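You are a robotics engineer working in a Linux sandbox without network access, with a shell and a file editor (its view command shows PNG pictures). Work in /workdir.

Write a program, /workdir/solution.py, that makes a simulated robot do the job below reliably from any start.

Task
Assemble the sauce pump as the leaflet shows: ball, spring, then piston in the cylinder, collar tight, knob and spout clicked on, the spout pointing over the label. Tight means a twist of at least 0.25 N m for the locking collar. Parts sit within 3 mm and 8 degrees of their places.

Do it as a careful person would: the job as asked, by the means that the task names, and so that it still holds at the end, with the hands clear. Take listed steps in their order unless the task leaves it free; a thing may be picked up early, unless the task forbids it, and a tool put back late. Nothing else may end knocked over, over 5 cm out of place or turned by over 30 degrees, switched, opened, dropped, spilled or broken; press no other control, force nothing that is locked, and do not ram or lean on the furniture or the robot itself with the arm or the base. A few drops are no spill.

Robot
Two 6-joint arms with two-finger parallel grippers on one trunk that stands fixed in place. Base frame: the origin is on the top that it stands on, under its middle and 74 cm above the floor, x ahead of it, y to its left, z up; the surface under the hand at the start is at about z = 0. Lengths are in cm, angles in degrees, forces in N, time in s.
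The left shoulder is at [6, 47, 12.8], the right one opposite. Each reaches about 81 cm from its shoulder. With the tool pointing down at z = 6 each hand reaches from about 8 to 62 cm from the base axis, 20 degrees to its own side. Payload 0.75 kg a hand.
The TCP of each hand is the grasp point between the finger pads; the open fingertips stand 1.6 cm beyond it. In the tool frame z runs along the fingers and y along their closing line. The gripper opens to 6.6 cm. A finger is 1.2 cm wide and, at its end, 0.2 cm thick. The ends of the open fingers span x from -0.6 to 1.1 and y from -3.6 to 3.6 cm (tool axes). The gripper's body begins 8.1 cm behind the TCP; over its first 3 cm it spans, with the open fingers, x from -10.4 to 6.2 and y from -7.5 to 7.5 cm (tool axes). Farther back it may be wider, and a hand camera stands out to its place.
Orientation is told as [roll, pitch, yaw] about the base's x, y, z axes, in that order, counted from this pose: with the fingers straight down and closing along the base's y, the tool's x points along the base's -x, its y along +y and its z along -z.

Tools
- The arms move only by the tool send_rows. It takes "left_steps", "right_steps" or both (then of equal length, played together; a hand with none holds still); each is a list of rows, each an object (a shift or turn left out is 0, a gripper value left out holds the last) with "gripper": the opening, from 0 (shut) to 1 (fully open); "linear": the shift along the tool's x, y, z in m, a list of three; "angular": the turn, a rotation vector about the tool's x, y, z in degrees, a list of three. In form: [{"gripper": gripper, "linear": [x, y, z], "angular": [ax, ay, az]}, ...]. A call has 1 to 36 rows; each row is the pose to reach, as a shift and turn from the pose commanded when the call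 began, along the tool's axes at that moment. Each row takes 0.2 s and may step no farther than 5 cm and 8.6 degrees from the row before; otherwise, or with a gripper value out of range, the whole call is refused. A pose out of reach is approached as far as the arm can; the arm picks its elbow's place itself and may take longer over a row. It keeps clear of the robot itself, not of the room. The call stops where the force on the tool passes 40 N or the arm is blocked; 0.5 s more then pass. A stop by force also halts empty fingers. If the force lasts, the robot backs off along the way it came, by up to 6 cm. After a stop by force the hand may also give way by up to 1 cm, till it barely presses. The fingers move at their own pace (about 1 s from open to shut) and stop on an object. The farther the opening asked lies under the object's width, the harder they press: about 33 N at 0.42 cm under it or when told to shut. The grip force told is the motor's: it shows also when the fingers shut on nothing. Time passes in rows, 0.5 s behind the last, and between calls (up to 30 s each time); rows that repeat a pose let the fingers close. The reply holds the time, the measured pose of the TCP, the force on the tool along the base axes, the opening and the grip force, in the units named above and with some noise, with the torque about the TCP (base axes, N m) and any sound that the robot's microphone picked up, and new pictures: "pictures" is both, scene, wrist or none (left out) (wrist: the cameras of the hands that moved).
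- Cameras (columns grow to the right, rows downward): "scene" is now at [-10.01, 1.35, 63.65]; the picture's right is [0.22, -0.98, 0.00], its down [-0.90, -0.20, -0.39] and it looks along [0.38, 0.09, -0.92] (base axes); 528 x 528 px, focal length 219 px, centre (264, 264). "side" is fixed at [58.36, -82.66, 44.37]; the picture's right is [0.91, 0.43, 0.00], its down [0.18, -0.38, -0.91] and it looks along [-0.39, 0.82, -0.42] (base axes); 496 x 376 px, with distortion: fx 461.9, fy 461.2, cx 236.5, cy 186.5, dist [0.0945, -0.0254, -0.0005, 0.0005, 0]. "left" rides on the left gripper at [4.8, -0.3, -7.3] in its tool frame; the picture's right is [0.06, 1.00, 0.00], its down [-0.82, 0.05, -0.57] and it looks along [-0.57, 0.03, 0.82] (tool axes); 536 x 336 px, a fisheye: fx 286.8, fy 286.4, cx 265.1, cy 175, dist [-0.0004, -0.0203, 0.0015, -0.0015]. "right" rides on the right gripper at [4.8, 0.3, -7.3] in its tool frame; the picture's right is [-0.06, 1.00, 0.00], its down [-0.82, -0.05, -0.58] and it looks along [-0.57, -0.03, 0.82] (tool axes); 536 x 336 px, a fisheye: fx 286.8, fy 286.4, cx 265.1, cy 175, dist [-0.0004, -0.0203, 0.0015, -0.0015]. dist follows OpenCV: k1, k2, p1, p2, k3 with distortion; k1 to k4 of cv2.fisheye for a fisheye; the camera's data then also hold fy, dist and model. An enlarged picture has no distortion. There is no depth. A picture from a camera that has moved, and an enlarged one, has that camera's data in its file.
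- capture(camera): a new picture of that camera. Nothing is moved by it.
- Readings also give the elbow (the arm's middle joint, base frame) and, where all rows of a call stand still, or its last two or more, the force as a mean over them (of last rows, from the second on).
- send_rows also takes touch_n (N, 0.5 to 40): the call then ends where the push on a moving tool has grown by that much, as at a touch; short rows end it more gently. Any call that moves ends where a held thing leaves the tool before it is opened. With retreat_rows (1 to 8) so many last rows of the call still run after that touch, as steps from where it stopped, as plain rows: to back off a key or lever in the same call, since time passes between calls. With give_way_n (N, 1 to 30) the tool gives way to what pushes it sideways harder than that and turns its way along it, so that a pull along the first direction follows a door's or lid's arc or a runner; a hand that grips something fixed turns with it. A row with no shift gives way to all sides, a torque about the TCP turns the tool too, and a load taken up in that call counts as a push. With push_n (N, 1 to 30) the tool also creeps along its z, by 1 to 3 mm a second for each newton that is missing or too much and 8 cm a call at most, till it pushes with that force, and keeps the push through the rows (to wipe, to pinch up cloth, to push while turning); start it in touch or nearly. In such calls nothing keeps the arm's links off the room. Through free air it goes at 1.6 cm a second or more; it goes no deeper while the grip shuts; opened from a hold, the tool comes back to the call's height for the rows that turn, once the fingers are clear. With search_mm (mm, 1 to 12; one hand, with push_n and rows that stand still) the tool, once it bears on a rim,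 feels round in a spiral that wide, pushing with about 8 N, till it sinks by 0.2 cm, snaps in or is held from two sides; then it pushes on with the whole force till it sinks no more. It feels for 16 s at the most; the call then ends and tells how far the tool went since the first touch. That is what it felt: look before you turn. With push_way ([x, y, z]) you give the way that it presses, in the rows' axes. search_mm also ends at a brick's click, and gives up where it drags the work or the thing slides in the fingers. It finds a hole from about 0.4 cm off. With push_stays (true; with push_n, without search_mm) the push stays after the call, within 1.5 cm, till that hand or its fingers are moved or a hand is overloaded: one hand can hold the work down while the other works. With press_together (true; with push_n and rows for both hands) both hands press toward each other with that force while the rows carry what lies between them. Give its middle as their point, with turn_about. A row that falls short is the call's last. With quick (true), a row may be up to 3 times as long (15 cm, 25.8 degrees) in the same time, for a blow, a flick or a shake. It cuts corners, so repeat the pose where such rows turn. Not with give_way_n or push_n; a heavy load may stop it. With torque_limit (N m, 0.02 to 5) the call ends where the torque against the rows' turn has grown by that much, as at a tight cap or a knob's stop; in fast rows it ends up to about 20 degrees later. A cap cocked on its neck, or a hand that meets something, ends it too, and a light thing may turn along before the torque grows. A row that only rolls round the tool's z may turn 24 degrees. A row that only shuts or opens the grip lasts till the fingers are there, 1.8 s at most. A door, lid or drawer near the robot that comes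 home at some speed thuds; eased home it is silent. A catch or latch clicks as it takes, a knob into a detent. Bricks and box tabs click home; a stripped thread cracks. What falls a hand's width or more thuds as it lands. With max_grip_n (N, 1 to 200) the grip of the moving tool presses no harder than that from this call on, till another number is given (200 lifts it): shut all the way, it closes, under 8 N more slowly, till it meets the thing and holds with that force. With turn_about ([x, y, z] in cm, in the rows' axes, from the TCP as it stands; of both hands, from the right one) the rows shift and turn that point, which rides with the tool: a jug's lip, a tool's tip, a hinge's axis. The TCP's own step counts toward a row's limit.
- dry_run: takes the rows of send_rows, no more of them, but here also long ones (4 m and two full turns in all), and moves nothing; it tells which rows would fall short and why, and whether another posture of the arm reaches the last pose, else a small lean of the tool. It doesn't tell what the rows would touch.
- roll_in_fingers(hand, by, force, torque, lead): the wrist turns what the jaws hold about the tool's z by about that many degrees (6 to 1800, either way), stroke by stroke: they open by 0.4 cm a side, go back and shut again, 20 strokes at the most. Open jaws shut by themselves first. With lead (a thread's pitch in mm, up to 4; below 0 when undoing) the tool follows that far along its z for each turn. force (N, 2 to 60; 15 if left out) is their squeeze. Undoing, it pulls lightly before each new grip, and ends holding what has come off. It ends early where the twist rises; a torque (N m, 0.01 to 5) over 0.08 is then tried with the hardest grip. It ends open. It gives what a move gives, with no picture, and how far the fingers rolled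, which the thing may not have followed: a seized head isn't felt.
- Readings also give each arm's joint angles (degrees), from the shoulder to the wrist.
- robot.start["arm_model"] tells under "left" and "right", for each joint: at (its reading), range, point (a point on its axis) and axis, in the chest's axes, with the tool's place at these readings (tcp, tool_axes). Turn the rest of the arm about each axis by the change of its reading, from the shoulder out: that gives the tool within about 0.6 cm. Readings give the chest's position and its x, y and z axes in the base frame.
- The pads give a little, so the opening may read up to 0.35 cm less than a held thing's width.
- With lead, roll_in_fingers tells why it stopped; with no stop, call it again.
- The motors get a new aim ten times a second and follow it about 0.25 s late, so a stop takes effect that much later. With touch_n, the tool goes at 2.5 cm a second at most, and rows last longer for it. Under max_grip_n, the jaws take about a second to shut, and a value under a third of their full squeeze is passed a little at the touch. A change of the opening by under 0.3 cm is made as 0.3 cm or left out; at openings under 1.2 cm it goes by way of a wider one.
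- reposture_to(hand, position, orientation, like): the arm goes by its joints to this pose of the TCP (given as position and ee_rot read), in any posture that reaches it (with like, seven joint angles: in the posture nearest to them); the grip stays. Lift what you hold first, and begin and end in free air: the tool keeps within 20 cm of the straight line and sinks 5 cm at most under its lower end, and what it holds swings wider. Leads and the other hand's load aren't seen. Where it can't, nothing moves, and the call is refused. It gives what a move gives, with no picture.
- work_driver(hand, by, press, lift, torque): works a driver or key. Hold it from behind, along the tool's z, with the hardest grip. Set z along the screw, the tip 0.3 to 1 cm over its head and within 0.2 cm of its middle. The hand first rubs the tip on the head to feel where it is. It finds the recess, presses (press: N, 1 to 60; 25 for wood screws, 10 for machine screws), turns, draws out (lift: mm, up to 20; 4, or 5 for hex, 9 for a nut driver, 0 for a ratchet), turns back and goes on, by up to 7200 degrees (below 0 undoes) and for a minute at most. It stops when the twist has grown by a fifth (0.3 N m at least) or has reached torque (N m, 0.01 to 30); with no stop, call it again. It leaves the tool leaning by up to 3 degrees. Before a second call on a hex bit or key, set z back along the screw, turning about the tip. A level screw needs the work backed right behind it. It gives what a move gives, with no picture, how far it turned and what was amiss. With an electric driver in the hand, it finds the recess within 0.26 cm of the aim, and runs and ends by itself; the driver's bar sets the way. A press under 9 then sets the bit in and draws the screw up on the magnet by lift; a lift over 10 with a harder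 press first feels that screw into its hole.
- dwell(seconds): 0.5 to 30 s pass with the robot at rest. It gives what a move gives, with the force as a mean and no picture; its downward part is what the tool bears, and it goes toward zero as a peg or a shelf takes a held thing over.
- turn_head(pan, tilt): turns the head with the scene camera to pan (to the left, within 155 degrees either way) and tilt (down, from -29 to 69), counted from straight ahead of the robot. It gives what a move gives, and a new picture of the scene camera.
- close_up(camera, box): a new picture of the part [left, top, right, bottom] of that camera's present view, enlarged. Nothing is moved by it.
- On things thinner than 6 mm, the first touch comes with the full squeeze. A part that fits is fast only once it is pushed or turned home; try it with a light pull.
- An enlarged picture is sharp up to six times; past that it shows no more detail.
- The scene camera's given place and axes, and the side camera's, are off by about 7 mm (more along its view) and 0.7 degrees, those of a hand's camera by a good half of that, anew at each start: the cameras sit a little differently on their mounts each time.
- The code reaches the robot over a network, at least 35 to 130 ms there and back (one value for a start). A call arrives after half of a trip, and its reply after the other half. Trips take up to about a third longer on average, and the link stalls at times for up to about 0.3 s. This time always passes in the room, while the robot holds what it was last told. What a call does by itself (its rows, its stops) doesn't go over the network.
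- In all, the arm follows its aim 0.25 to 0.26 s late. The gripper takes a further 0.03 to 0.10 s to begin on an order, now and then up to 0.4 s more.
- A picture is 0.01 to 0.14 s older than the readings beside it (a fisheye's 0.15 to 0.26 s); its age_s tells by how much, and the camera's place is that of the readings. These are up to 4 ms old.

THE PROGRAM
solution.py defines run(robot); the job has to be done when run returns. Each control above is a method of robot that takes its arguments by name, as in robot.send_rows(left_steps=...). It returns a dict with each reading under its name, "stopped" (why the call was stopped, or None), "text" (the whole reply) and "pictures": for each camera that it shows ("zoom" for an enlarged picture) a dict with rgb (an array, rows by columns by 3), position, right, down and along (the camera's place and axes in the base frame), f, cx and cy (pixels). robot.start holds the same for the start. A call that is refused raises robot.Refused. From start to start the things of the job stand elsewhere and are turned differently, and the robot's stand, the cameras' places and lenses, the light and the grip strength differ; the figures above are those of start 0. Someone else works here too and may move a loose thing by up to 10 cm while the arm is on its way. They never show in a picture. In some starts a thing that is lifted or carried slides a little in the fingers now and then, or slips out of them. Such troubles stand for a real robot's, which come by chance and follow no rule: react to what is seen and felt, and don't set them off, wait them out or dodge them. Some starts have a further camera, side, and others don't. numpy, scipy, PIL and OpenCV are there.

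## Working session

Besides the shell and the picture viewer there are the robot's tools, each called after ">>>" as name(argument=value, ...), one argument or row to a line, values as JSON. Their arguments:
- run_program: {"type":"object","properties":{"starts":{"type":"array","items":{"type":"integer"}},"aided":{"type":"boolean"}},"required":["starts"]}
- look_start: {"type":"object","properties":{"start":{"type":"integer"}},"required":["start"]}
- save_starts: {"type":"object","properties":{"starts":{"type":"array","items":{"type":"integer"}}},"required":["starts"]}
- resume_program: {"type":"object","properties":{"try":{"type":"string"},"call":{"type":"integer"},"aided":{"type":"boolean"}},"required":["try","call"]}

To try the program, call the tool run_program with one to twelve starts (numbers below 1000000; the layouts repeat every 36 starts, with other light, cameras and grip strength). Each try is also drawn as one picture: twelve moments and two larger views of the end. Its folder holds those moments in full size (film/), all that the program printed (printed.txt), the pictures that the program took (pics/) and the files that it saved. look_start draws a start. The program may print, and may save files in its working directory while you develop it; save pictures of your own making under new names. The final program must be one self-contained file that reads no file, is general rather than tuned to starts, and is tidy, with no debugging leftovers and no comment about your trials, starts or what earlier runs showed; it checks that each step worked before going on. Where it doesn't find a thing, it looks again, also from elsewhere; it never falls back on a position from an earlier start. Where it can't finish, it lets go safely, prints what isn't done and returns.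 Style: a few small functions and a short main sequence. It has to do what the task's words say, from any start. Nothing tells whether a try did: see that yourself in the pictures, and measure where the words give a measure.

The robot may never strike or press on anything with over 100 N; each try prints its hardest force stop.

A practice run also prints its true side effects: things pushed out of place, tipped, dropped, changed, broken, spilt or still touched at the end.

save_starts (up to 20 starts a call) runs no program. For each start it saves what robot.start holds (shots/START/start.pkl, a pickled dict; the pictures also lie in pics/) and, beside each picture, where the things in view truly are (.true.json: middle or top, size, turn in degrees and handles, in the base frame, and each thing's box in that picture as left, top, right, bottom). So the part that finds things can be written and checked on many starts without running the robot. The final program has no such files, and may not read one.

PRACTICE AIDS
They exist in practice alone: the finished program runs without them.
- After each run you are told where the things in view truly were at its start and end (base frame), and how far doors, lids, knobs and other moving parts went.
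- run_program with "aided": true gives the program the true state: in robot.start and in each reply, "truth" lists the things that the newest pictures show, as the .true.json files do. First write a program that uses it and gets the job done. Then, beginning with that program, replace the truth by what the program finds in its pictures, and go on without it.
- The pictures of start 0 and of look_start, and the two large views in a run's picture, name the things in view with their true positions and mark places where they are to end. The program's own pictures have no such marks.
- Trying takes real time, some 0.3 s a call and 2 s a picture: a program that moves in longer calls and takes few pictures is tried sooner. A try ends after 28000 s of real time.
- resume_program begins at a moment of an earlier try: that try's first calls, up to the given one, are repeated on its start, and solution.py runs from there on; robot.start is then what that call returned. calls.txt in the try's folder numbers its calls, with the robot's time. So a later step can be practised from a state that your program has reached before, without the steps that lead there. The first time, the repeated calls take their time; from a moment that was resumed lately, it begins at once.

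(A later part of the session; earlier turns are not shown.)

```bash
cd /workdir && cat src/60_steps.py
```

```text
# ---------------------------------------------------------------- handling things

BORNE = 11


def held(bench, arm):
    """The held part, as a group to look at.  It may have turned between the pads, and slid down."""
    lever = np.eye(6)
    lever[:3, 3:] = np.radians(np.cross(np.eye(3), arm.load.p - apply(arm.hand.T, (0.2, 0, 1))).T)
    play = spread([0.2, 0.08, 0.2], [1.5, 4, 3], arm.hand.T[:3, :3]) + spread(0.3 * UP, 0)
    arm.load.spread = (0.15 if arm.load.name == "ball" else 1 + bench.failures) * lever @ play @ lever.T
    return [arm.load]


def attach(body, parent):
    T, body.parent = body.T, parent
    body.T = T


def over_seat(bench, part, within):
    return part.name in SEATS and np.hypot(*(part.p - seats(bench, part.name)[0][:3, 3])[:2]) < within


def leave_in_seat(bench, part):
    """Takes it that the part has come to rest in its seat."""
    host, place, *_ = SEATS[part.name]
    attach(part, bench[host])
    part.local, part.spread = frame(place + RESTS_AT.get(part.name, 0) * UP, turn(z=yaw_of(part.local))), None


def close_on(bench, arm, part, grip, force):
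    """Brings the fingers round the part, steering by the hand's camera, and shuts them."""
    G, width, arm.opening = grip
    arm.grip(arm.opening)
    bench.travel(arm, part.T @ G @ back(6))
    group = lineage(part) + [body for body in bench.around(part) if body.name == "rack" and body.gap(part.middle[None])[0] < 4]
    if part.parent is None:
        part.spread = part.spread + spread([0.6, 0.6, 0], 0)
    for distance in (2.8, 1.6):
        if not look(bench, arm, group, margin=distance - 0.7):
            if part.parent is None and part.name != "stand":
                del bench.things[part.name]
            raise Trouble(f"the {part.name} is not where it was")
        arm.move(part.T @ G @ back(distance), 0.15, 2)
    for distance in (0.8, 0.3, 0, 0):
        if arm.borne < BORNE or distance == 0.8:
            arm.move(part.T @ G @ back(distance), 0.08, 1)
    arm.held_width = arm.grip(0, force)
    if abs(arm.held_width - width + 0.1) > min(0.4, 0.55 * width):
        raise Trouble(f"the fingers missed the {part.name}")


def take(bench, arm, part, grip):
    if arm is None:
        raise Trouble(f"no hand gets at the {part.name}")
    bench.tried.append(part.T @ grip[0])
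    close_on(bench, arm, part, grip, FORCES.get(part.name, 200))
    attach(part, arm.hand)
    part.local[1, 3] -= apply(part.local, grip[0][:3, 3])[1]
    arm.load, arm.ready = part, False


def let_go(arm):
    """Opens the fingers and draws them back."""
    was = arm.width
    if arm.grip(max(arm.opening, was)) < min(arm.opening - 0.3, was + 0.8):
        arm.grip(was)
        arm.move(raised(arm.hand.T, 1.5), tries=1)
        arm.grip(arm.opening)
    if arm.load and arm.load.parent is arm.hand:
        attach(arm.load, None)
        arm.load.spread = ON_TABLE
    arm.load = None
    arm.move(next((T for d in (5, 3, 1.5) if np.isfinite(arm.strain(T := arm.hand.T @ back(d)))), arm.hand.T), tries=1)


def lift(bench, arm):
    """Lifts the hand, and what it holds, clear of everything."""
    poses = np.array([raised(arm.hand.T, dz) for dz in range(3, 16)])
    poses = poses[np.isfinite(arm.strain(poses))]
    if len(poses):
        arm.move(poses[np.argmax(arm.room(poses, bench.around(), loaded=True) > 1.2)], tries=1)


def lower(arm, T, guided=0.0):
    """Lowers the hand to T, or till something bears it, and returns how far it stays above.

    Within the height `guided` above T the hand is not steered sideways any more.
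    """
    lost, left = 0.0, arm.hand.p[2] - T[2, 3]
    while left > 0.12 and lost < 1.25:
        step = np.clip(left, 0.2, 0.35)
        arm.follow(arm.line(raised(T, left - step) if left > guided else raised(arm.hand.T, -step)))
        was, left = left, arm.hand.p[2] - T[2, 3]
        lost = max(0.85 * lost + step - (was - left), 0) if arm.borne < BORNE else np.inf
    return left


def set_down(bench, arm, T):
    """Puts the held part on the table, in the pose T."""
    part = arm.load
    bench.travel(arm, raised(T @ inv(part.local), 3))
    look(bench, arm, held(bench, arm))
    arm.move(raised(T @ inv(part.local), 1.2), 0.3)
    lower(arm, raised(T @ inv(part.local), -1.2))
    arm.press(1, 3)
    let_go(arm)
    part.T = frame(part.p * [1, 1, 0] + T[2, 3] * UP, T[:3, :3])


def put_away(bench, arm):
    """Puts the held part down at a free place: in a pose in which it rests, or else as it hangs from the hand."""
    part = arm.load
    hanging = [(T[:3, :3], 60.0) for T in postures(range(0, 360, 45), (-30, 0, 30)) @ part.local]
    poses, dues = free_places(bench, part, rests(part.name, ANY_WAY if part.name in ROUND else (0,)) + hanging)
    set_down(bench, arm, poses[placings(bench, arm, part, (inv(part.local)[None], arm.width, arm.opening), poses, 2, dues)[1][0]])


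def hand_over(bench, giver, G):
    """Passes the held part to the other hand, which takes it by the grip G."""
    part, taker = giver.load, bench.partner(giver)
    bench.travel(giver, plan_meeting(bench, giver, G))
    if not look(bench, giver, held(bench, giver)):
        raise Trouble(f"the {part.name} is not to be seen in the fingers")
    giver.hand.spread = giver.doubt() + spread(0.3, 0.5)
    take(bench, taker, part, (G, *GRIPS[part.name][0][1:]))
    let_go(giver)
    bench.park(giver)
    return taker


def pick(bench, part, choice):
    """Picks the part up as chosen; sets it down again or passes it on if that is its route.  Returns the arm that then has it."""
    _, arm, grip, route, sequel = choice
    take(bench, arm, part, grip)
    lift(bench, arm)
    if route == "table":
        return set_down(bench, arm, sequel)
    return hand_over(bench, arm, sequel) if route == "hand" else arm


def fetch(bench, name):
    """Gets the part into a hand that can bring it to its seat, and returns that arm."""
    arm = next((arm for arm in bench.arms if arm.load), None)
    for _ in range(4):
        if arm is None:
            part = examine(bench, name)
            arm = pick(bench, part, plan(bench, part))
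    if arm is None:
        raise Trouble(f"no grip suits the {name}")
    arm.ready = True
    return arm


def recover(bench):
    """After a failed step: frees the hands, but for a part that is ready for its seat, and looks over the table anew."""
    for arm in sorted(bench.arms, key=lambda arm: bool(arm.load)):
        part = arm.load
        if part and part.name in SEATS and part.parent is arm.hand:
            lost = arm.grip(0, FORCES.get(part.name, 200)) < 0.5 * arm.held_width
            if part.snapped or lost and arm.ready and over_seat(bench, part, 2):
                leave_in_seat(bench, part)
            elif lost:
                attach(bench.things.pop(part.name), None)
        if not (part and part.name in SEATS and part.parent is arm.hand):
            let_go(arm)
        lift(bench, arm)
    survey(bench)
    for arm in bench.arms:
        if arm.load and not arm.ready:
            put_away(bench, arm)
            survey(bench)


# ---------------------------------------------------------------- the steps of the job

# part: how far it may lie off its seat sideways, upward and by tilt, and how much play it has there sideways, by tilt and by turn
FITS = {
    "jar": ((0.6, 0.8, 2.5), (0.05, 0.1, 0.5)), "lid": ((0.55, 0.55, 2.2), (0.15, 0.1, 1.5)), "cylinder": ((0.4, 0.4, 5), (0.06, 0.3, 0.1)),
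    "piston": ((0.4, 0.6, 8), (0.05, 1.5, 0.1)), "collar": ((0.5, 0.45, 6), (0.1, 0.5, 0.1)), "knob": ((0.5, 0.45, 8), (0.05, 1, 0.1)),
    "spout": ((0.4, 0.45, 8), (0.05, 1, 2)),
}


def lean_in(bench, arm, rim):
    """Dips one corner of the held jar under the pose `rim`, slides it into the stand's corner and levels the jar."""
    paths, tip = [], arm.load.local[:3, 3]
    for way in itertools.product((1, -1), (1, -1), (0,)):
        corner = frame(np.multiply(way, [*CORE, 0]) + way)
        tipped = corner @ frame(R=turn(*np.cross(UP, 12 * unit(np.divide(way, [*CORE, 1]))))) @ inv(corner)
        steps = ((-0.5, 1, tipped), (-0.5, -0.9, tipped), (0.25, -0.9, tipped), (0.35, -0.9, np.eye(4)), (0, -1.5, np.eye(4)))
        paths.append(np.array([rim @ frame(np.multiply(shift, way) + height * UP) @ lean @ inv(arm.load.local) for shift, height, lean in steps]))
    above, dipped, *onward = min(paths, key=lambda path: np.max(arm.strain(path) + crowding(arm.room(path, bench.around()), -0.3)))
    arm.move(above, 0.12, 3, tip)
    lower(arm, dipped)
    for T in onward:
        arm.move(T, 0.12, 1, tip)


def rub_in(arm, T):
    """Lowers the held lid toward T and circles with it on the jar's rim, so that it drops in."""
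    pressed = raised(T, max(lower(arm, T) - 0.7, 0))
    arm.follow(arm.aim(np.array([frame(0.35 * turn(z=a)[:, 0]) @ pressed for a in range(0, 361, 30)] + [pressed])))


def sink(arm, T, guided):
    """Lowers the held part to T.  Where it catches on a rim, it feels round for its hole."""
    name = arm.load.name
    for searches in range(0 if name in ("jar", "lid", "ball") else 3, -1, -1):
        if arm.load.snapped or lower(arm, T, guided) < (1.3 if name in LARGE else 0.4):
            return
        if searches:
            arm.press(3, 3, search_mm=4)
    raise Trouble(f"the {name} does not go in")


def insert(bench, arm):
    """Brings the held part into its seat, as far as the height at which it is let go."""
    part = arm.load
    host, _, entry, low, _ = SEATS[part.name]
    guide = bench["piston" if part.name == "collar" else host]
    cost, (k,) = placings(bench, arm, part, (inv(part.local)[None], arm.width, arm.width), raised(seats(bench, part.name), low), entry - low)
    if not np.isfinite(cost[0]):
        arm.ready = False
        raise Trouble(f"the {part.name} sits badly in the fingers")

    def goal(height):
        seat = seats(bench, part.name)[k]
        if part.name == "collar":
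            seat[:2, 3] = apply(guide.T, 7.8 * UP)[:2]
        return raised(seat, height) @ inv(part.local)

    ring = apply(goal(entry) @ part.local, (hull := part.hull())[hull[:, 2] < hull[:, 2].min() + 1])
    bench.travel(arm, lookout(bench, arm, goal(entry + 2.5), lineage(guide)[:2], ring))
    if not look(bench, arm, lineage(guide), held(bench, arm), with_head=True):
        arm.ready = bench.failures % 3 < 2
        raise Trouble(f"the {part.name} or the {guide.name} is not to be seen")
    arm.move(raised(goal(entry + 2.5), max(arm.hand.p[2] - goal(entry + 2.5)[2, 3], 0) / 2), 0.3)
    arm.move(goal(entry + 2.0), 0.2)
    lower(arm, goal(entry + 1.0))
    look(bench, arm, held(bench, arm) + lineage(guide), with_head=True)
    while arm.room(goal(low)[None], bench.around())[0] < 0 and low < entry - 0.3:
        low += 0.1
    if part.name == "jar":
        lean_in(bench, arm, goal(entry) @ part.local)
    else:
        arm.move(goal(entry + 0.6), 0.08, 3, part.local[:3, 3])
    if part.name == "lid":
        rub_in(arm, goal(low))
    sink(arm, goal(low), entry - low - 0.5)
    if part.name == "spout" and not part.snapped:
        if not look(bench, arm, held(bench, arm) + lineage(guide), with_head=True) or not over_seat(bench, part, 0.35):
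            raise Trouble("the spout has missed its port")
        arm.move(goal(part.p[2] - seats(bench, "spout")[0][2, 3]), 0.8, 2, part.local[:3, 3])


def set_straight(bench, part, ways):
    """Takes hold of a part that stands askew or loose in its seat, and sets it right without drawing it out.  Returns the arm."""
    _, arm, grip, *_ = best_grip(bench, part, to_seat(bench, part, ways))
    part.spread = spread(0.15, 4)
    take(bench, arm, part, grip)
    seat, local = min(seats(bench, part.name), key=lambda T: np.linalg.norm(offset(T, part.T)[3:])), part.local
    height = max(part.p[2] - seat[2, 3], 0)
    leave_in_seat(bench, part)
    arm.move(raised(seat, height) @ inv(local), 0.1, 3, local[:3, 3])
    sink(arm, raised(seat, SEATS[part.name][3]) @ inv(local), 2)
    part.T = seat
    return arm


def click(arm):
    """Pushes the held part home, harder and harder till it is heard to snap."""
    for force in (4, 10, 16, 20, 24, 28):
        if not arm.load.snapped:
            arm.press(force)
    arm.press(1)


def inspect(bench, part, height):
    """Whether the part sits in its seat at that height; None if it is not to be seen there."""
    (sideways, upward, tilt), (play, wobble, twist) = FITS[part.name]
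    place, verdict = np.add(SEATS[part.name][1], height * UP), None
    for sides, doubt in ((slanted(35, 45), 1), (slanted(15, 55, azimuths=range(15, 360, 60)), 6)):
        part.spread = doubt * spread([0.2, 0.2, 0.4], [3, 3, 3 if part.name in ROUND else 5])
        arm = approach(bench, bench.arms, part.middle, sides, 24)
        if arm and look(bench, arm, lineage(part), margin=1.5):
            miss, slant, yaw, verdict = part.local[:3, 3] - place, angle(part.local[:3, 2], UP), yaw_of(part.local), False
            askew = part.name == "spout" and abs(offset(seats(bench, "spout")[0], part.T)[5]) > 4.5
            if np.hypot(*miss[:2]) < sideways and abs(miss[2]) < upward and slant < tilt and not askew:
                part.local, part.spread = frame(place + miss * [0.7, 0.7, 0], turn(z=yaw)), spread([play, play, 0.02], [wobble, wobble, twist])
                return True
    part.spread = spread(0.3, 3)
    return verdict


def look_into(bench, part):
    """Whether the ball or spring is in the cylinder; None if not.  The bore's bottom is black, but for the ball in the middle and the spring round it."""
    cylinder = bench["cylinder"]
    rings = [MODELS["cylinder"][0].ring(r, z, 36)[0] for r, z in ((0.3, 1.9) if part.name == "ball" else (0.95, 2.4), (1.11, 8.5))]
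    arm = approach(bench, bench.arms, apply(cylinder.T, 10.8 * UP), UP[None], 14)
    for _ in range(4 * bool(arm)):
        view = look(bench, arm, lineage(cylinder), margin=0.3)
        if view and np.hypot(*apply(inv(cylinder.T), view.eye)[:2]) < 0.6:
            bottom, wall = (np.median(view.colours(view.project(apply(cylinder.T, P))).mean(1)) for P in rings)
            if bottom > 0.7 * wall:
                return True
        arm.move(frame((apply(cylinder.T, 24.8 * UP) - arm.wide().eye) * [1, 1, 0]) @ arm.hand.T, 0.1, 2)
    return None


def is_home(bench, part):
    """Whether the part is in its place; None if it is not to be seen there."""
    verdict = inspect(bench, part, RESTS_AT.get(part.name, 0)) if part.name in FITS else look_into(bench, part)
    if part.name in CLICKED and not part.snapped:
        verdict = verdict and bench.failures > 2
    bench.fitted += [part.name] * bool(verdict)
    return verdict


def put_in(bench, name):
    """Takes one part to its seat, and checks that it is there.  A part that was left there before is looked at first."""
    part = bench.things.get(name)
    if part in bench.pump():
        verdict = is_home(bench, part)
        if verdict:
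            return
        if verdict is None:
            del bench.things[name]
    if name in CLICKED and part in bench.pump() and over_seat(bench, part, 0.8) and angle(part.T[:3, 2], UP) < 15:
        if name == "spout" and part.snapped:
            let_go(set_straight(bench, part, [SPOUT_LEVER]))
        arm = set_straight(bench, part, GRIPS[name])
    else:
        arm = fetch(bench, name)
        insert(bench, arm)
    leave_in_seat(bench, arm.load)
    if name in CLICKED:
        click(arm)
    let_go(arm)
    if not is_home(bench, bench[name]):
        raise Trouble(f"the {name} does not sit right")


def stroke_room(bench, arm, collar):
    """The cost of turning the collar with this arm, the hand's pose where a stroke begins, and how far it may go."""
    T, angles = frame(apply(collar.T, 2.0 * UP), TOOL_DOWN), np.arange(-100, 101, 10)
    poses = T @ about(2, angles - arm.aim(T)[5])
    free = np.isfinite(arm.strain(poses @ back(6))) & (arm.room(poses, bench.around(collar), 6.2) > 0.5)
    first, count = max(((k, np.argmin(np.r_[free[k:], False])) for k in range(len(angles))), key=lambda run: run[1])
    return arm.strain(poses[12]) + 300 / max(10 * count - 30, 1e-3), poses[first], min(10 * count - 10, 175)


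def twist(arm):
    """Turns on in small steps till the collar resists enough, and returns the greatest twist that it bore."""
    twists = [0.0]
    while len(twists) < 20 and twists[-1] < 0.5 and arm.width > arm.held_width - 0.3:
        twists.append(arm.roll(1.9, 2)[arm.name + "_ft_torque"][2])
    return max(twists)


def tighten(bench):
    """Runs the collar down with a light grip, which slips before anything comes to harm, and then draws it tight."""
    collar = bench["collar"]
    (cost, T, stroke), arm = min([(stroke_room(bench, arm, collar), arm) for arm in bench.arms], key=lambda pair: pair[0][0])
    if cost > 100:
        raise Trouble("there is no room to turn the collar")
    close_on(bench, arm, collar, (inv(collar.T) @ T, 5.0, 6.6), 15)
    home, seated, tight = arm.q, False, False
    for _ in range(int(2600 / stroke)):
        tight = seated and twist(arm) > 0.42
        if tight:
            break
        seated = not seated and bool(arm.roll(stroke, 10, torque_limit=0.3)["stopped"])
        arm.grip(6.6)
        arm.roll(home[5] - arm.q[5], 20)
        arm.move(arm.true(home), 0.1, 2)
        arm.held_width = arm.grip(0, 200 if seated else 15)
    let_go(arm)
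    collar.local = frame(SEATS["collar"][1])
    if not tight or not inspect(bench, collar, 0):
        raise Trouble("the collar is not tight")


def drag_grips(stand, shift):
    """Pinches of the stand's wall on the line through its middle: the one for pulling and the one for pushing it."""
    way = stand.T[:3, :3].T @ shift
    way = way[:2] / np.max(np.abs(way[:2]) / np.add(CORE, 1.9))
    point = np.where(np.abs(way) > np.add(CORE, 1.89), way, np.clip(way, 0.4 - np.array(CORE), np.array(CORE) - 0.4))
    return [wall_grips(*sign * point, 7.5, 0.8) for sign in (1, -1)]


def bring_near(bench):
    """Slides the stand to where the arms reach it well, unless it stands there already."""
    for _ in range(5):
        stand, (shift, blockers) = bench["stand"], plan_shift(bench)
        lane = Body("lane", [Block(np.vstack([stand.corners(), stand.corners() + shift]))], np.eye(4))
        if blockers:
            pick(bench, blockers[0], best_grip(bench, blockers[0], to_table(bench, blockers[0], avoid=[lane])))
            continue
        if not shift.any():
            return
        goal = (frame(shift) @ stand.T)[None]
        _, arm, grip, *_ = best_grip(bench, stand, [(arm, way, due + placings(bench, arm, stand, way, goal, 2)[0], "slide", way[0])
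                                                    for arm in bench.arms for way, due in zip(drag_grips(stand, shift), (0, 4))])
        if arm is None:
            return
        take(bench, arm, stand, grip)
        arm.move(frame(shift) @ arm.hand.T, 1, 2)
        let_go(arm)
        stand.T, stand.spread = frame(stand.p * [1, 1, 0], turn(z=yaw_of(stand.T))), spread([1, 1, 0.04], [0.2, 0.2, 6])
        found = approach(bench, [arm], stand.middle, slanted(0, 20), 28) and look(bench, arm, [stand], margin=4)
        stand.spread = ON_TABLE
        if not found:
            raise Trouble("the stand is not where it was slid to")


def get_ready(bench):
    survey(bench)
    examine(bench, "stand")
    for arm in bench.arms:
        look_at_fingers(arm)
        get_bearings(bench, arm)
    find_label(bench)


def persist(bench, step, *args):
    """Does one step, and tries again where it goes wrong.  Returns whether it is done."""
    bench.tried = []
    for bench.failures in range(6):
        try:
            if bench.failures:
                recover(bench)
            step(bench, *args)
            return True
        except (Trouble, ValueError, LookupError) as trouble:
            print(f"Trouble: {trouble}.")
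    return False


def give_up(bench):
    """Puts down what the hands hold, and takes them out of the way."""
    for arm in bench.arms:
        arm.ready = False
    persist(bench, recover)


def run(robot):
    bench = Bench(robot)
    steps = [("finding the things", get_ready), ("bringing the stand within reach", bring_near)]
    for name in SEATS:
        steps += [(f"fitting the {name}", put_in, name)] + [("tightening the collar", tighten)] * (name == "collar")
    while steps and persist(bench, *steps[0][1:]):
        steps.pop(0)
    if steps:
        give_up(bench)
    persist(bench, Bench.rest)
    print("Not done: " + ", ".join(step[0] for step in steps) + "." if steps else "The pump is assembled.")
```

```bash
cd /workdir && cat src/50_plan.py
```

```text
# ---------------------------------------------------------------- choosing grips and places

ANY_WAY = range(0, 360, 15)


def grips(name, point, width, opening, depth, tilts, azimuths=ANY_WAY, axes=None):
    """Ways to take a part: the pads meet it at `point`, `depth` behind the fingertips, and the hand meets it nowhere else."""
    G = frame(point, axes) @ postures(azimuths, tilts) @ frame((-0.2, 0, depth - 1.6))
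    if name in SMALL:
        filling = np.vstack([hand_balls(width), hand_balls(opening)])
        G = G[(thing(name).gap(carried(G, filling).reshape(-1, 3)).reshape(len(G), -1) - filling[:, 3]).min(1) > -0.05]
    return G, width, opening


def wall_grips(x, y, z, depth):
    return grips("wall", (x, y, z), 0.3, 2.6, depth, range(-50, 51, 10), (90, 270) if abs(y) <= CORE[1] else (0, 180))


def lean(most, least=0, step=10):
    return [tilt for tilt in range(-most, most + 1, step) if abs(tilt) >= least]


# The grips with which a part is brought to its seat, and further ones for merely picking it up.
GRIPS = {
    "jar": [wall_grips(*point, 7.0, 1.2) for point in ((4.85, 0), (-4.85, 0), (0, 6.65), (0, -6.65))],
    "lid": [grips("lid", (*NECK, 2.2), 3.74, 5.8, 0.8, lean(60))],
    "cylinder": [grips("cylinder", (0, 0, 10.25), 3.6, 5.6, 0.55, lean(90))],
    "ball": [grips("ball", (0, 0, 0.8), 1.6, 3.2, 0.35, lean(70))],
    "spring": [grips("spring", (0, 0, 4.0), 2.0, 3.8, 0.6, lean(90))],
    "piston": [grips("piston", (0, 0, 6.8), 0.98, 3.4, 0.9, lean(90))],
    "collar": [grips("collar", (0, 0, 1.6), 5.0, 6.6, 0.9, lean(70))],
    "knob": [grips("knob", (0, 0, 1.8), 4.0, 6.0, 0.8, lean(70))],
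    "spout": [grips("spout", (0, 0, 5.3), 1.06, 2.8, 0.7, (0, 10, 20), (270,))],
}
SPARE_GRIPS = {
    "cylinder": [grips("wall", (0, 0, 4.5), 2.84, 4.6, 0.7, lean(135, 45, 15))],
    "spring": [grips("spring", (0, 0, 1.2), 2.0, 3.6, 0.5, lean(180, 60, 15))],
    "piston": [grips("piston", (0, 0, 0.9), 2.1, 3.8, 0.6, lean(180, 60, 15))],
    "collar": [grips("collar", (0, 0, 1.0), 5.0, 6.6, 0.8, lean(180, 60, 15))],
    "knob": [grips("knob", (0, 0, 1.7), 4.0, 6.0, 0.6, lean(180, 60, 15))],
    "spout": [grips("spout", (0, 0, 2.0), 1.88, 3.2, 0.5, lean(150, 30)), grips("spout", (0, 0, 3.9), 1.06, 2.2, 0.3, lean(150, 30, 15))]
    + [grips("spout", (0, y, 5.9), 1.06, 2.4, 0.3, lean(150, 30, 15), axes=turn(x=90)) for y in (-2.4, -4)]
    + [grips("spout", (0, y, 5.9), 1.06, 2.4, 0.12, [t for t in lean(145, 35, 5) if abs(abs(t) - 90) > 30], (0, 180), turn(x=90)) for y in (-2, -3.4)],
}
SPOUT_LEVER = grips("spout", (0, -4, 5.9), 1.06, 2.8, 0.7, lean(20), (90, 270))
FORCES = {"ball": 15}

# part: its host, its place in the host's frame, how high above that it starts to enter and is let go, its possible turns
SEATS = {
    "jar": ("stand", (0, 0, 1.4), 7.1, 1.6, (0, 180)),
    "lid": ("jar", (0, 0, 7.97), 0.63, -0.5, (0,)),
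    "cylinder": ("lid", (*NECK, -6.53), 9.6, 0.2, ANY_WAY),
    "ball": ("cylinder", (0, 0, 0.4), 10.9, 10.9, ANY_WAY),
    "spring": ("cylinder", (0, 0, 2.4), 8.4, 5.3, ANY_WAY),
    "piston": ("cylinder", (0, 0, 7.2), 3.6, 0, ANY_WAY),
    "collar": ("cylinder", (0, 0, 8.57), 6.4, 0.8, ANY_WAY),
    "knob": ("piston", (0, 0, 6.8), 1.0, 0, ANY_WAY),
    "spout": ("lid", (*PORT, 0.7), 1.2, 0.1, (0,)),
}
RESTS_AT, CLICKED = {"collar": 0.8}, ("knob", "spout")
MEETINGS = np.vstack([frame((x, y, 28)) @ postures(range(0, 360, 30), lean(75, 0, 15), lean(60, 0, 30)) for x in (20, 30) for y in (-10, 0, 10)])


def crowding(room, least):
    return np.where(room > least, 4 * np.exp(least - np.maximum(room, least)), np.inf)


def back(distance):
    return frame((0, 0, -distance))


def seats(bench, name):
    """The poses that the part may have in its place."""
    host, place, entry, _, turns = SEATS[name]
    yaw = yaw_of(bench["stand"].T)
    poses = about(2, yaw + np.array(turns, float) + (wrap(yaw_of(bench[host].T) - yaw) / 2 if name == "spout" else 0))
    if name == "ball":
        poses = np.array([frame(0.8 * UP) @ a @ about(1, tilt) @ b @ back(0.8) for tilt in (0, 25, 50) for a in poses[::2] for b in poses[::2]])
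    return frame(apply(bench[host].T, place + entry * UP) - entry * UP) @ poses


def awkwardness(arm, T, *others):
    """The cost of working with the hand at the poses T, and of passing through the others."""
    return np.maximum.reduce([arm.strain(pose) for pose in (T, *others)]) + 4 * (1 + T[..., 2, 2]) + 40 * T[..., 2, 1] ** 2


def placings(bench, arm, part, way, goals, rise, dues=0):
    """For each grip of one kind: the least cost of bringing the part to one of the goals, and the index of that goal."""
    G, width, opening = way
    ends = goals[None] @ G[:, None]
    cost, every = awkwardness(arm, ends, raised(ends, rise + 2.5)) + dues, np.arange(len(G))
    best = np.argsort(cost, 1)[:, :5 if len(G) > 1 else None]
    ends, cost = ends[every[:, None], best], cost[every[:, None], best]
    fine = np.isfinite(cost)
    if fine.any():
        cost[fine] += crowding(arm.room(ends[fine], bench.around(part), (width + opening) / 2), -0.25)
    return cost.min(1), best[every, cost.argmin(1)]


def best_grip(bench, part, prospects):
    """The cost, arm, grip, route and sequel for taking the part where it lies.

    A prospect is an arm, a kind of grips, what each of them costs later on, the route that follows and each grip's sequel.
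    """
    best, things = (np.inf, None, None, None, None), bench.around(part)
    for arm, (G, width, opening), later, route, sequels in prospects:
        some = np.flatnonzero((later < best[0]) & ((part.T @ G)[:, 2, 2] < -0.2))
        T = part.T @ G[some]
        cost = later[some] + awkwardness(arm, T, T @ back(6), raised(T, 5)) + 2 * np.maximum(T[:, 2, 0], 0) + bench.wariness(T)
        cost += 2 * np.maximum(np.linalg.norm((T[:, :3, 3] - part.middle)[:, :2], axis=1) - 5, 0) * (part.name == "jar")

        def crowd(few):
            room = np.minimum(*[arm.room(T[few] @ back(d), things, opening, floor=-9) for d in (0, 2.5)])
            return crowding(room, 0.1) + crowding(5 * arm.room(T[few], [], opening), -0.3)

        k, cost = cheapest(cost, crowd, best[0])
        if k is not None:
            best = (cost, arm, (G[some[k]], width, opening), route, sequels[some[k]])
    return best


def all_grips(part):
    return GRIPS[part.name] + SPARE_GRIPS.get(part.name, [])


def to_seat(bench, part, ways):
    """The prospects of bringing the part straight to its seat."""
    _, _, entry, low, _ = SEATS[part.name]
    goals = raised(seats(bench, part.name), low)
    return [(arm, way, placings(bench, arm, part, way, goals, entry - low)[0], "seat", way[0]) for arm in bench.arms for way in ways]


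def to_other_hand(bench, part, direct):
    """The prospects of passing the part to the hand that brings it to its seat."""
    prospects = []
    for (taker, (G, _, opening), later, *_), way in itertools.product(direct, SPARE_GRIPS.get(part.name, [])):
        some, filling = np.argsort(later)[:24], hand_balls(way[2])
        P = carried(way[0], filling).reshape(-1, 3)
        room = np.array([(Body("hand", fingers(opening) + [PALM], G[k]).gap(P).reshape(len(way[0]), -1) - filling[:, 3]).min(1) for k in some])
        cost = later[some, None] + crowding(room, 0.3) + 10
        prospects.append((bench.partner(taker), way, cost.min(0), "hand", G[some[cost.argmin(0)]]))
    return prospects


def rests(name, spins=(0,)):
    """The turns in which the part can rest on the table, each with how unsafely it does."""
    tilts = enumerate(dict.fromkeys([*LOOKS[name][1], 0]))
    return [(turn(z=yaw) @ turn(y=tilt) @ turn(z=spin), 12.0 * k) for k, tilt in tilts for yaw in range(0, 360, 45) for spin in spins]


def free_places(bench, part, turns, avoid=()):
    """The part's poses with these turns at free places on the table, and how unsafe each is."""
    hull, others, sites = part.hull(), [*bench.around(part), *avoid], []
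    grid = np.array([(x, y, 1.0) for x in range(14, 50, 3) for y in range(-39, 40, 3)])
    room = np.min([np.minimum(other.gap(grid), 20) for other in others], 0) - np.linalg.norm(np.ptp(hull[:, :2], axis=0)) / 2.4
    for k in np.argsort(np.abs(grid[:, 1]) + np.abs(grid[:, 0] - 28) - 4 * np.minimum(room, 7)):
        if room[k] > 2.5 and len(sites) < 8 and all(np.linalg.norm(grid[k] - site) > 8 for site in sites):
            sites.append(grid[k] - UP)
    poses = np.array([resting(hull, R) for R, _ in turns])
    return np.array([frame(site) @ poses for site in sites]).reshape(-1, 4, 4), np.tile([due for _, due in turns], len(sites))


def to_table(bench, part, onward=(), avoid=()):
    """The prospects of setting the part down, where it suits the prospects `onward`."""
    (poses, dues), here = free_places(bench, part, rests(part.name), avoid), part.local
    for k in range(len(poses) if onward else 0):
        part.T = poses[k]
        dues[k] += 15 + min(best_grip(bench, part, onward)[0], 60)
    part.local = here
    found = [(arm, way, *placings(bench, arm, part, way, poses, 2, dues)) for arm in bench.arms for way in all_grips(part) if len(poses)]
    return [(arm, way, cost, "table", poses[goal]) for arm, way, cost, goal in found]


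def plan(bench, part):
    """The best way for the part toward its seat: straight, by way of the other hand, or by way of the table."""
    prospects = to_seat(bench, part, GRIPS[part.name])
    if best_grip(bench, part, prospects)[0] > 20:
        prospects += to_other_hand(bench, part, prospects)
    if best_grip(bench, part, prospects)[0] > 35:
        prospects += to_table(bench, part, prospects)
    return best_grip(bench, part, prospects)


def plan_meeting(bench, giver, G):
    """The pose in which a hand best offers its load to the other hand's grip G."""
    taker, ends = bench.partner(giver), MEETINGS @ giver.load.local @ G
    apart = giver.side * ((MEETINGS - ends) @ back(18))[:, 1, 3]
    cost = sum(np.maximum(arm.strain(T), arm.strain(T @ back(6))) + 4 * (1 + T[:, 2, 2]) for arm, T in ((giver, MEETINGS), (taker, ends)))
    k = cheapest(cost + crowding(apart / 3, 2), lambda few: crowding(np.minimum(
        giver.room(MEETINGS[few], bench.around(), loaded=True), taker.room(ends[few], bench.around())), 3))[0]
    if k is None:
        raise Trouble(f"the hands find no place to pass the {giver.load.name}")
    return MEETINGS[k]


def plan_shift(bench):
    """The shift of the stand that brings it within easy reach of the arms, and the parts that lie in its way."""
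    stand, others = bench["stand"], bench.around(bench["stand"])
    fetchers = [min(bench.arms, key=lambda arm: np.linalg.norm(arm.shoulder - bench["ball"].p))] if "ball" in bench.things else bench.arms
    shifts = np.array([(0.0, 0, 0)] + [d * turn(z=a)[:, 0] for d in (3, 4.5, 6, 8, 10, 13, 16, 20, 24) for a in range(0, 360, 10)])
    length, rim = np.linalg.norm(shifts, axis=1), apply(stand.T, MODELS["stand"][0].ring(2.05, 0.5, 40)[0])
    tolls = np.array([8 if other.name in SEATS and other.name != "ball" else np.inf for other in others])

    def reach(point, hands, heights, arms):
        poses = np.array([frame(shift) @ stand.T @ frame((*point, 0)) @ hands for shift in shifts])
        return np.min([awkwardness(arm, *[raised(poses, z) for z in heights]).min(1) for arm in arms], 0)

    def gaps(shift):
        return np.array([[min(other.gap(rim + share * shift).min(), 9) for other in others] for share in np.linspace(0, 1, 9)])

    def blocked(gap):
        return np.any(gap < np.minimum(gap[0] - 0.2, 1.5), 0)

    def crowd(gap):
        return np.where(blocked(gap), tolls, np.maximum(np.minimum(gap[0], 6) - gap[-1], 0) / 2).sum()

    cost = (2 * reach(NECK, postures(range(0, 360, 90), (0,)), (13, 22), bench.arms) + reach(PORT, postures((270,), (0,)), (15, 21), bench.arms)
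            + reach(NECK, postures(range(0, 360, 30), lean(40, 0, 20)), (14, 19), fetchers) + 0.25 * length + 3 * (length > 0))
    shift = shifts[cheapest(cost, lambda few: np.array([crowd(gaps(shift)) for shift in shifts[few]]))[0] or 0]
    return shift, list(itertools.compress(others, blocked(gaps(shift))))
```

```bash
cd /workdir && ls runs | grep -E '^052|^051' | tr '\n' ' '; echo; cat exp/dbg.py; cat fake.py | head -60; cat ed.py
```

```text
051_start70 051_start71 051_start84 051_start85 051_start86 051_start87 051_start88 051_start89 051_start90 051_start91 051_start92 051_start93 052_start72 052_start73 052_start74 052_start75 052_start76 052_start77 052_start78 052_start79 052_start80 052_start81 052_start86 052_start91 

import pickle, time, os, sys, traceback
np.set_printoptions(precision=2,suppress=True,linewidth=200)
TN={'sauce pump stand':'stand','sauce jar':'jar','pump lid':'lid','pump cylinder':'cylinder','valve ball':'ball','pump spring':'spring','pump piston':'piston','locking collar':'collar','plunger knob':'knob','pump spout':'spout','leaflet':'leaflet'}
LOG=open('log.txt','w'); _print=print
def log(*a): _print(*a,file=LOG,flush=True)
def print(*a): _print(*a); log(*a)
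class Spy:
    def __init__(s,robot): s.r=robot; s.start=robot.start; s.Refused=robot.Refused; s.truth={}; s.n=0; s.pics=0; s.eat(robot.start); s.last=robot.start
    def eat(s,r):
        for t in r.get('truth') or []:
            if t['name'] in TN: s.truth[TN[t['name']]]=t
    def __getattr__(s,k):
        f=getattr(s.r,k)
        def g(**kw):
            r=f(**kw); s.n+=1; s.pics+=len(r.get('pictures') or {})
            if r.get('pictures'): s.eat(r)
            if 'clock' in r: s.last=r
            odd={a:b for a,b in r.items() if not(a.startswith(('left','right','chest','head')) or a in('text','clock','truth','pictures','arm_model','taken') or 'times;' in a or a.startswith(('stops so','stopped in'))) and b is not None}
            if odd: log('   !',s.n,k,str(odd).replace('; the commanded pose is now the measured one',''))
            return r
        return g
HALF=dict(stand=4.25,jar=4.3,lid=1.55,cylinder=5.4,ball=0.8,spring=2.4,piston=3.9,collar=1.4,knob=1.35)
def centre(b): return apply(b.T,(0,-2.9,3.25) if b.name=='spout' else (0,0,HALF.get(b.name,0)))
LOOKED=[]
_look=look; _fit=fit; LAST={}
def fit(views,bodies,others=(),reach=0.6,moved=0):
    r=_fit(views,bodies,others,reach,moved)
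    LAST['fit']=(views,bodies,[v.trace(b,[*bodies,*others])[1] for v in views[:1] for b in bodies] if views[0].rgb.shape[1]<1200 else []); return r
def look(bench,arm,*groups,**kw):
    h0=arm.hand.T.copy(); t0=time.process_time(); bodies=[b for g in groups for b in g]
    pre=strip(bench,False); pre['hands']={a.name:(a.hand.T.copy(),a.width,a.hand.spread) for a in bench.arms}; LAST.clear(); hs=arm.doubt()
    r=_look(bench,arm,*groups,**kw); k=len(LOOKED); LOOKED.append(1)
    if not LAST: log(' look',k,'nothing in view'); return r
    v=LAST['fit'][0][0]; pic=dict(v.picture); pic['rgb']=cv2.imencode('.jpg',v.rgb,[1,97])[1]
    pickle.dump(dict(pre=pre,arm=arm.name,pic=pic,local=v.local,doubt=hs,groups=[[b.name for b in g] for g in groups],truth=dict(bench.robot.truth),ok=bool(r),kw=kw),open(f'look{k:03d}.pkl','wb'))
    views,bs,U=LAST['fit']; im=views[0].rgb.copy()
    for j,uv in enumerate(U):
        for u in uv: cv2.circle(im,tuple(np.rint(u*16).astype(int).tolist()),8,[(255,0,255),(255,255,0),(0,255,255),(255,128,0)][j%4],-1,cv2.LINE_AA,4)
    cv2.imwrite(f'look{k:03d}.jpg',im[...,::-1],[1,85])
    if len(views)>1:
        v=views[1]; im=v.rgb.copy(); pic=dict(v.picture); pic['rgb']=cv2.imencode('.jpg',v.rgb,[1,97])[1]; pickle.dump(dict(pic=pic,head=bench.head.T,q=arm.q),open(f'head{k:03d}.pkl','wb'))
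        for j,b in enumerate(bs):
            for u in v.trace(b,[*bs,*bench.near(arm,bs),arm.bulk()])[1]: cv2.circle(im,tuple(np.rint(u*16).astype(int).tolist()),8,[(255,0,255),(255,255,0),(0,255,255),(255,128,0)][j%4],-1,cv2.LINE_AA,4)
        cv2.imwrite(f'head{k:03d}.jpg',im[...,::-1],[1,85])
    tr=bench.robot.truth
    log(f' look{k} #{bench.robot.n} {sys._getframe(1).f_code.co_name} {arm.name[0]} {"ok" if r else "FAIL"} hand{offset(h0,arm.hand.T)}',' '.join(f'{b.name}:{b.match:.2f}/{b.seen}'+(f'{centre(b)-tr[b.name]["centre"]}t{angle(b.T[:3,2],UP):.0f}/{tr[b.name]["tilt"]}' if b.name in tr else '') for b in bodies if b.seen))
    return r
def strip(bench,full=True):
    nm=lambda b: None if b is None else next((a.name for a in bench.arms if a.hand is b),b.name)
    d=dict(things={n:(b.local,b.spread,nm(b.parent),b.step) for n,b in bench.things.items()})
    if full: d.update(arms=[{k:(nm(v) if k=='load' else v) for k,v in a.__dict__.items() if k not in('robot','hand','reply','q','read','base','limits')} for a in bench.arms],start=START.get('s'),fitted=list(bench.fitted),head=bench.head and bench.head.T,scene=bench.scene and bench.scene.picture)
    return d
START={}
def restore(robot,path):
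    d=pickle.load(open(path,'rb')); now=robot.start; robot.start=d['start']; START['s']=d['start']; bench=_Bench(robot)
    for n,(T,sp,par,step) in d['things'].items(): bench.things[n]=Body(n,MODELS[n],T,sp,step=step)
    look_up={**bench.things,**{a.name:a.hand for a in bench.arms},None:None}
    for n,(T,sp,par,step) in d['things'].items(): bench[n].parent=look_up[par]
    for a,s in zip(bench.arms,d['arms']): a.__dict__.update({k:v for k,v in s.items() if k!='limits'}); a.load=look_up[s['load']]; a.q=None; a.note(now)
    bench.fitted=d.get('fitted') or ['stand']+[n for n in SEATS if n in bench.things and bench[n].parent]
    if d['head'] is not None: bench.head=Body('head',[],d['head']); bench.scene=View(d.get('scene') or robot.capture(camera='scene')['pictures']['scene'],bench.head,np.eye(4))
    return bench
_Bench=Bench
_send=Arm.send; _rows=Arm.rows
def rows(self,rows,**o):
    p0=self.hand.T.copy(); LAST['rows']=rows; r=_rows(self,rows,**o)
    if 'push_n' in o or 'torque_limit' in o or sys._getframe(1).f_code.co_name in('roll','grip'):
        log(f'    #{self.robot.n} {self.name[0]} {sys._getframe(1).f_code.co_name} {dict((k,v) for k,v in o.items() if k!="push_way")} moved{offset(p0,self.hand.T)} z{self.hand.p[2]:.2f} F{r[self.name+"_ft_force"]} Mz{r[self.name+"_ft_torque"][2]} w{self.width}')
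    return r
Arm.rows=rows
JOINTS=[]
def torques(arm):
    r=arm.robot.last; F=np.array(r[arm.name+'_ft_force']); M=np.array(r[arm.name+'_ft_torque']); e,w,t=arm.chain(arm.q); ax=e[:3,1]; w4=w@about(2,arm.q[3])
    return np.array([(np.cross((t[:3,3]-p)/100,F)+M)@a for p,a in ((arm.shoulder,UP),(arm.shoulder,ax),(e[:3,3],ax),(w[:3,3],w[:3,2]),(w[:3,3],w4[:3,1]),(t[:3,3],t[:3,2]))])
def send(self,path,**o):
    T=self.true(path[-1]); q0=self.q; read=self.read; r=_send(self,path,**o)
    JOINTS.append(dict(n=self.robot.n,arm=self.name,q0=q0,path=np.array(path),q=self.q,cmd=np.array([self.joints(read@frame(np.array(x['linear'])*100,turn(*x['angular']))) for x in LAST['rows']]),clock=r['clock'],load=self.load and self.load.name,who=sys._getframe(2).f_code.co_name))
    log(f'    #{self.robot.n} {self.name[0]} {sys._getframe(3).f_code.co_name}.{sys._getframe(2).f_code.co_name} rows{len(path)} miss{offset(T,self.hand.T)} p{self.hand.p} F{r[self.name+"_ft_force"]} w{self.width}')
    return r
Arm.send=send
_persist=persist; _plan=plan; _survey=survey; _pick=pick; _inspect=inspect; _shift=plan_shift; _run=run
def rel(bench,n):
    tr=bench.robot.truth
    return f'{n}{tr[n]["centre"]}y{tr[n]["yaw"]}t{tr[n]["tilt"]}' if n in tr else ''
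DONE=[]
def persist(bench,step,*args):
    tag='_'.join([step.__name__,*args])
    if RESUME and tag in SKIP: return True
    def wrapped(b,*a):
        try: step(b,*a)
        except Exception: log(traceback.format_exc(limit=-3)); raise
    r=_persist(bench,wrapped,*args); DONE.append(tag); d=strip(bench); d['done']=list(SKIP)+DONE
    pickle.dump(d,open(f'ck_{tag}.pkl','wb')); pickle.dump(JOINTS,open('joints.pkl','wb'))
    log('==',tag,r,'call',bench.robot.n,'pics',bench.robot.pics,'clock',bench.robot.last['clock'],'cpu',round(time.process_time()),*[rel(bench,n) for n in args])
    return r
def pick(bench,part,choice):
    c,arm,g,route,seq=choice
    if arm: log('  pick',part.name,arm.name,route,f'cost {c:.1f} w{g[1]} lean {angle((part.T@g[0])[:3,2],-UP):.0f}',arm.aim(part.T@g[0]).round())
    return _pick(bench,part,choice)
def survey(bench):
    _survey(bench); tr=bench.robot.truth
    log('  survey #',bench.robot.n,' '.join(f'{n}:{b.score:.2f}'+(f'{(centre(b)-tr[n]["centre"]).round(1)}' if n in tr and n!='leaflet' else '') for n,b in bench.things.items() if not b.parent))
def inspect(bench,part,height):
    r='?'
    try: r=_inspect(bench,part,height)
    finally: log('  inspect',part.name,r,part.local[:3,3]-SEATS[part.name][1],round(yaw_of(part.local),1),rel(bench,part.name))
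    return r
_into=look_into
def look_into(bench,part):
    r=_into(bench,part); v=LAST['fit'][0][0]; c=bench['cylinder']
    log('  look_into',part.name,r,apply(inv(c.T),v.eye),[round(float(np.median(v.colours(v.project(apply(c.T,MODELS["cylinder"][0].ring(a,z,36)[0]))).mean(1)))) for a,z in((0.3,1.9),(0.95,2.4),(1.11,8.5))]); return r
def plan_shift(bench):
    r=_shift(bench); log('  shift',r[0],[b.name for b in r[1]],bench['stand'].p); return r
RESUME=None; SKIP=[]
def run(robot):
    global Bench
    robot=Spy(robot); START['s']=robot.start
    if RESUME:
        SKIP.extend(pickle.load(open(RESUME,'rb'))['done']); Bench=type('B',(),{'__new__':lambda c,r: restore(r,RESUME),'rest':_Bench.rest})
    try: _run(robot)
    except Exception: print(traceback.format_exc(limit=-4))
    robot.capture(camera='scene'); tr=robot.truth
    if 'stand' in tr:
        S=frame([*tr['stand']['centre'][:2],0],turn(z=tr['stand']['yaw'])); out=[]
        for n,c in dict(jar=(0,0,5.7),lid=(0,0,10.9),cylinder=(0,1.8,8.2),ball=(0,1.8,4),spring=(0,1.8,7.6),piston=(0,1.8,13.9),collar=(0,1.8,12.8),knob=(0,1.8,18.1),spout=(0,-6.5,13.5)).items():
            if n in tr:
                d=apply(inv(S),tr[n]['centre'])-c; y=wrap(tr[n]['yaw']-tr['stand']['yaw'],180 if n=='jar' else 360)*(n in('jar','lid','spout')); t=tr[n]['tilt']*(n!='ball')
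                if np.linalg.norm(d)>0.25 or abs(y)>3 or t>2: out.append(f'{n}{d.round(1)}y{y:.0f}t{t}')
        log('FINAL',*out)
_lar=look_all_round; _carve=carve
def carve(finders,body):
    LAST['finders']=finders; KEEP['f']=finders; KEEP['m']=[f.view.mount.T.copy() for f in finders]; return _carve(finders,body)
KEEP={}
def look_all_round(bench,part):
    KEEP.clear(); T0=part.T.copy(); pre=strip(bench,False); r=_lar(bench,part); tr=bench.robot.truth; n=bench.robot.n
    if KEEP:
        vs=[]
        for f,m in zip(KEEP['f'],KEEP['m']):
            pic=dict(f.view.picture); pic['rgb']=cv2.imencode('.jpg',f.view.rgb,[1,97])[1]; vs.append(dict(pic=pic,T=m,doubt=f.view.mount.spread,local=f.view.local,w=bench.arms[0].width))
        pickle.dump(dict(pre=pre,name=part.name,views=vs,truth=dict(tr)),open(f'round{n:03d}.pkl','wb'))
    log(f'  all_round #{n} {part.name} {r} views {len(KEEP.get("f",[]))}',f'{centre(part)-tr[part.name]["centre"]}t{angle(part.T[:3,2],UP):.0f}/{tr[part.name]["tilt"]}' if part.name in tr else '')
    return r
# offline stand-in for the robot: serves a saved mosaic, for testing survey() and the planners
from dev import *
import dev, tr, time
HALF=dict(stand=4.25,jar=4.3,lid=1.55,cylinder=5.4,ball=0.8,spring=2.4,piston=3.9,collar=1.4,knob=1.35,leaflet=13.2)
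class Fake:
    Refused=RuntimeError
    def __init__(s,start,d=None): s.start=pickle.load(open(f'/workdir/shots/{start%36}/start.pkl','rb')); s.d=d; s.k=0
    def dec(s,p): return dict(p,rgb=cv2.imdecode(p['rgb'],1))
    def turn_head(s,**k): return dict(pictures=dict(scene=s.dec(s.d['scene'])))
    def close_up(s,**k): s.k+=1; return dict(pictures=dict(zoom=s.dec(s.d['tiles'][(s.k-1)%8])))
def parked(start,d=None):
    b=Bench(Fake(start,d))
    for a in b.arms: a.place(a.chain(np.array([25.0*a.side,-10,95,0,95,0]))[2])
    return b
def truths(s): return {NAMES[k]:t for k,t in tr.truth(s%36).items() if k in NAMES}
def true_bench(s):
    b=parked(s); odd=pickle.load(open('/workdir/odd.pkl','rb')) if os.path.exists('/workdir/odd.pkl') else {}
    for n,t in truths(s).items():
        c=np.array(t['centre'],float)
        if n=='spout': R=turn(z=t['yaw']+180)@turn(y=-t['tilt']); T=frame(c-R@[0,-2.9,3.25],R); T=odd.get(s%36,raised(T,-apply(T,thing(n).hull())[:,2].min()))
        else: T=frame(c*[1,1,0]+(2*UP if n=='ball' else 0),turn(z=t['yaw']))
        b.things[n]=thing(n,T)
        if n=='ball': b.things['rack']=thing('rack',frame(c*[1,1,0]+[0,0.5,0],turn(z=-90)))
    return b
def sub(f,a,b):
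    f='/workdir/'+f; s=open(f).read(); assert s.count(a)==1,(f,a,s.count(a)); open(f,'w').write(s.replace(a,b))
```

```bash
cd /workdir && export OMP_NUM_THREADS=1 && python sv2.py $(ls runs | grep -E '^052.*start(73|80)$')
```

```text
052_start80 27s lea0.71 rac0.66 jar0.46 lid0.77 sta0.40 kno0.73 col0.71 cyl0.75 pis0.70 spr0.69 bal0.61 spo0.39*(E81.5) 
052_start73 30s lea0.31 rac0.64 jar0.50 lid0.79 sta0.41(E22.1) kno0.75 col0.68 cyl0.67 pis0.63 spr0.65 bal0.44 spo0.32 
```

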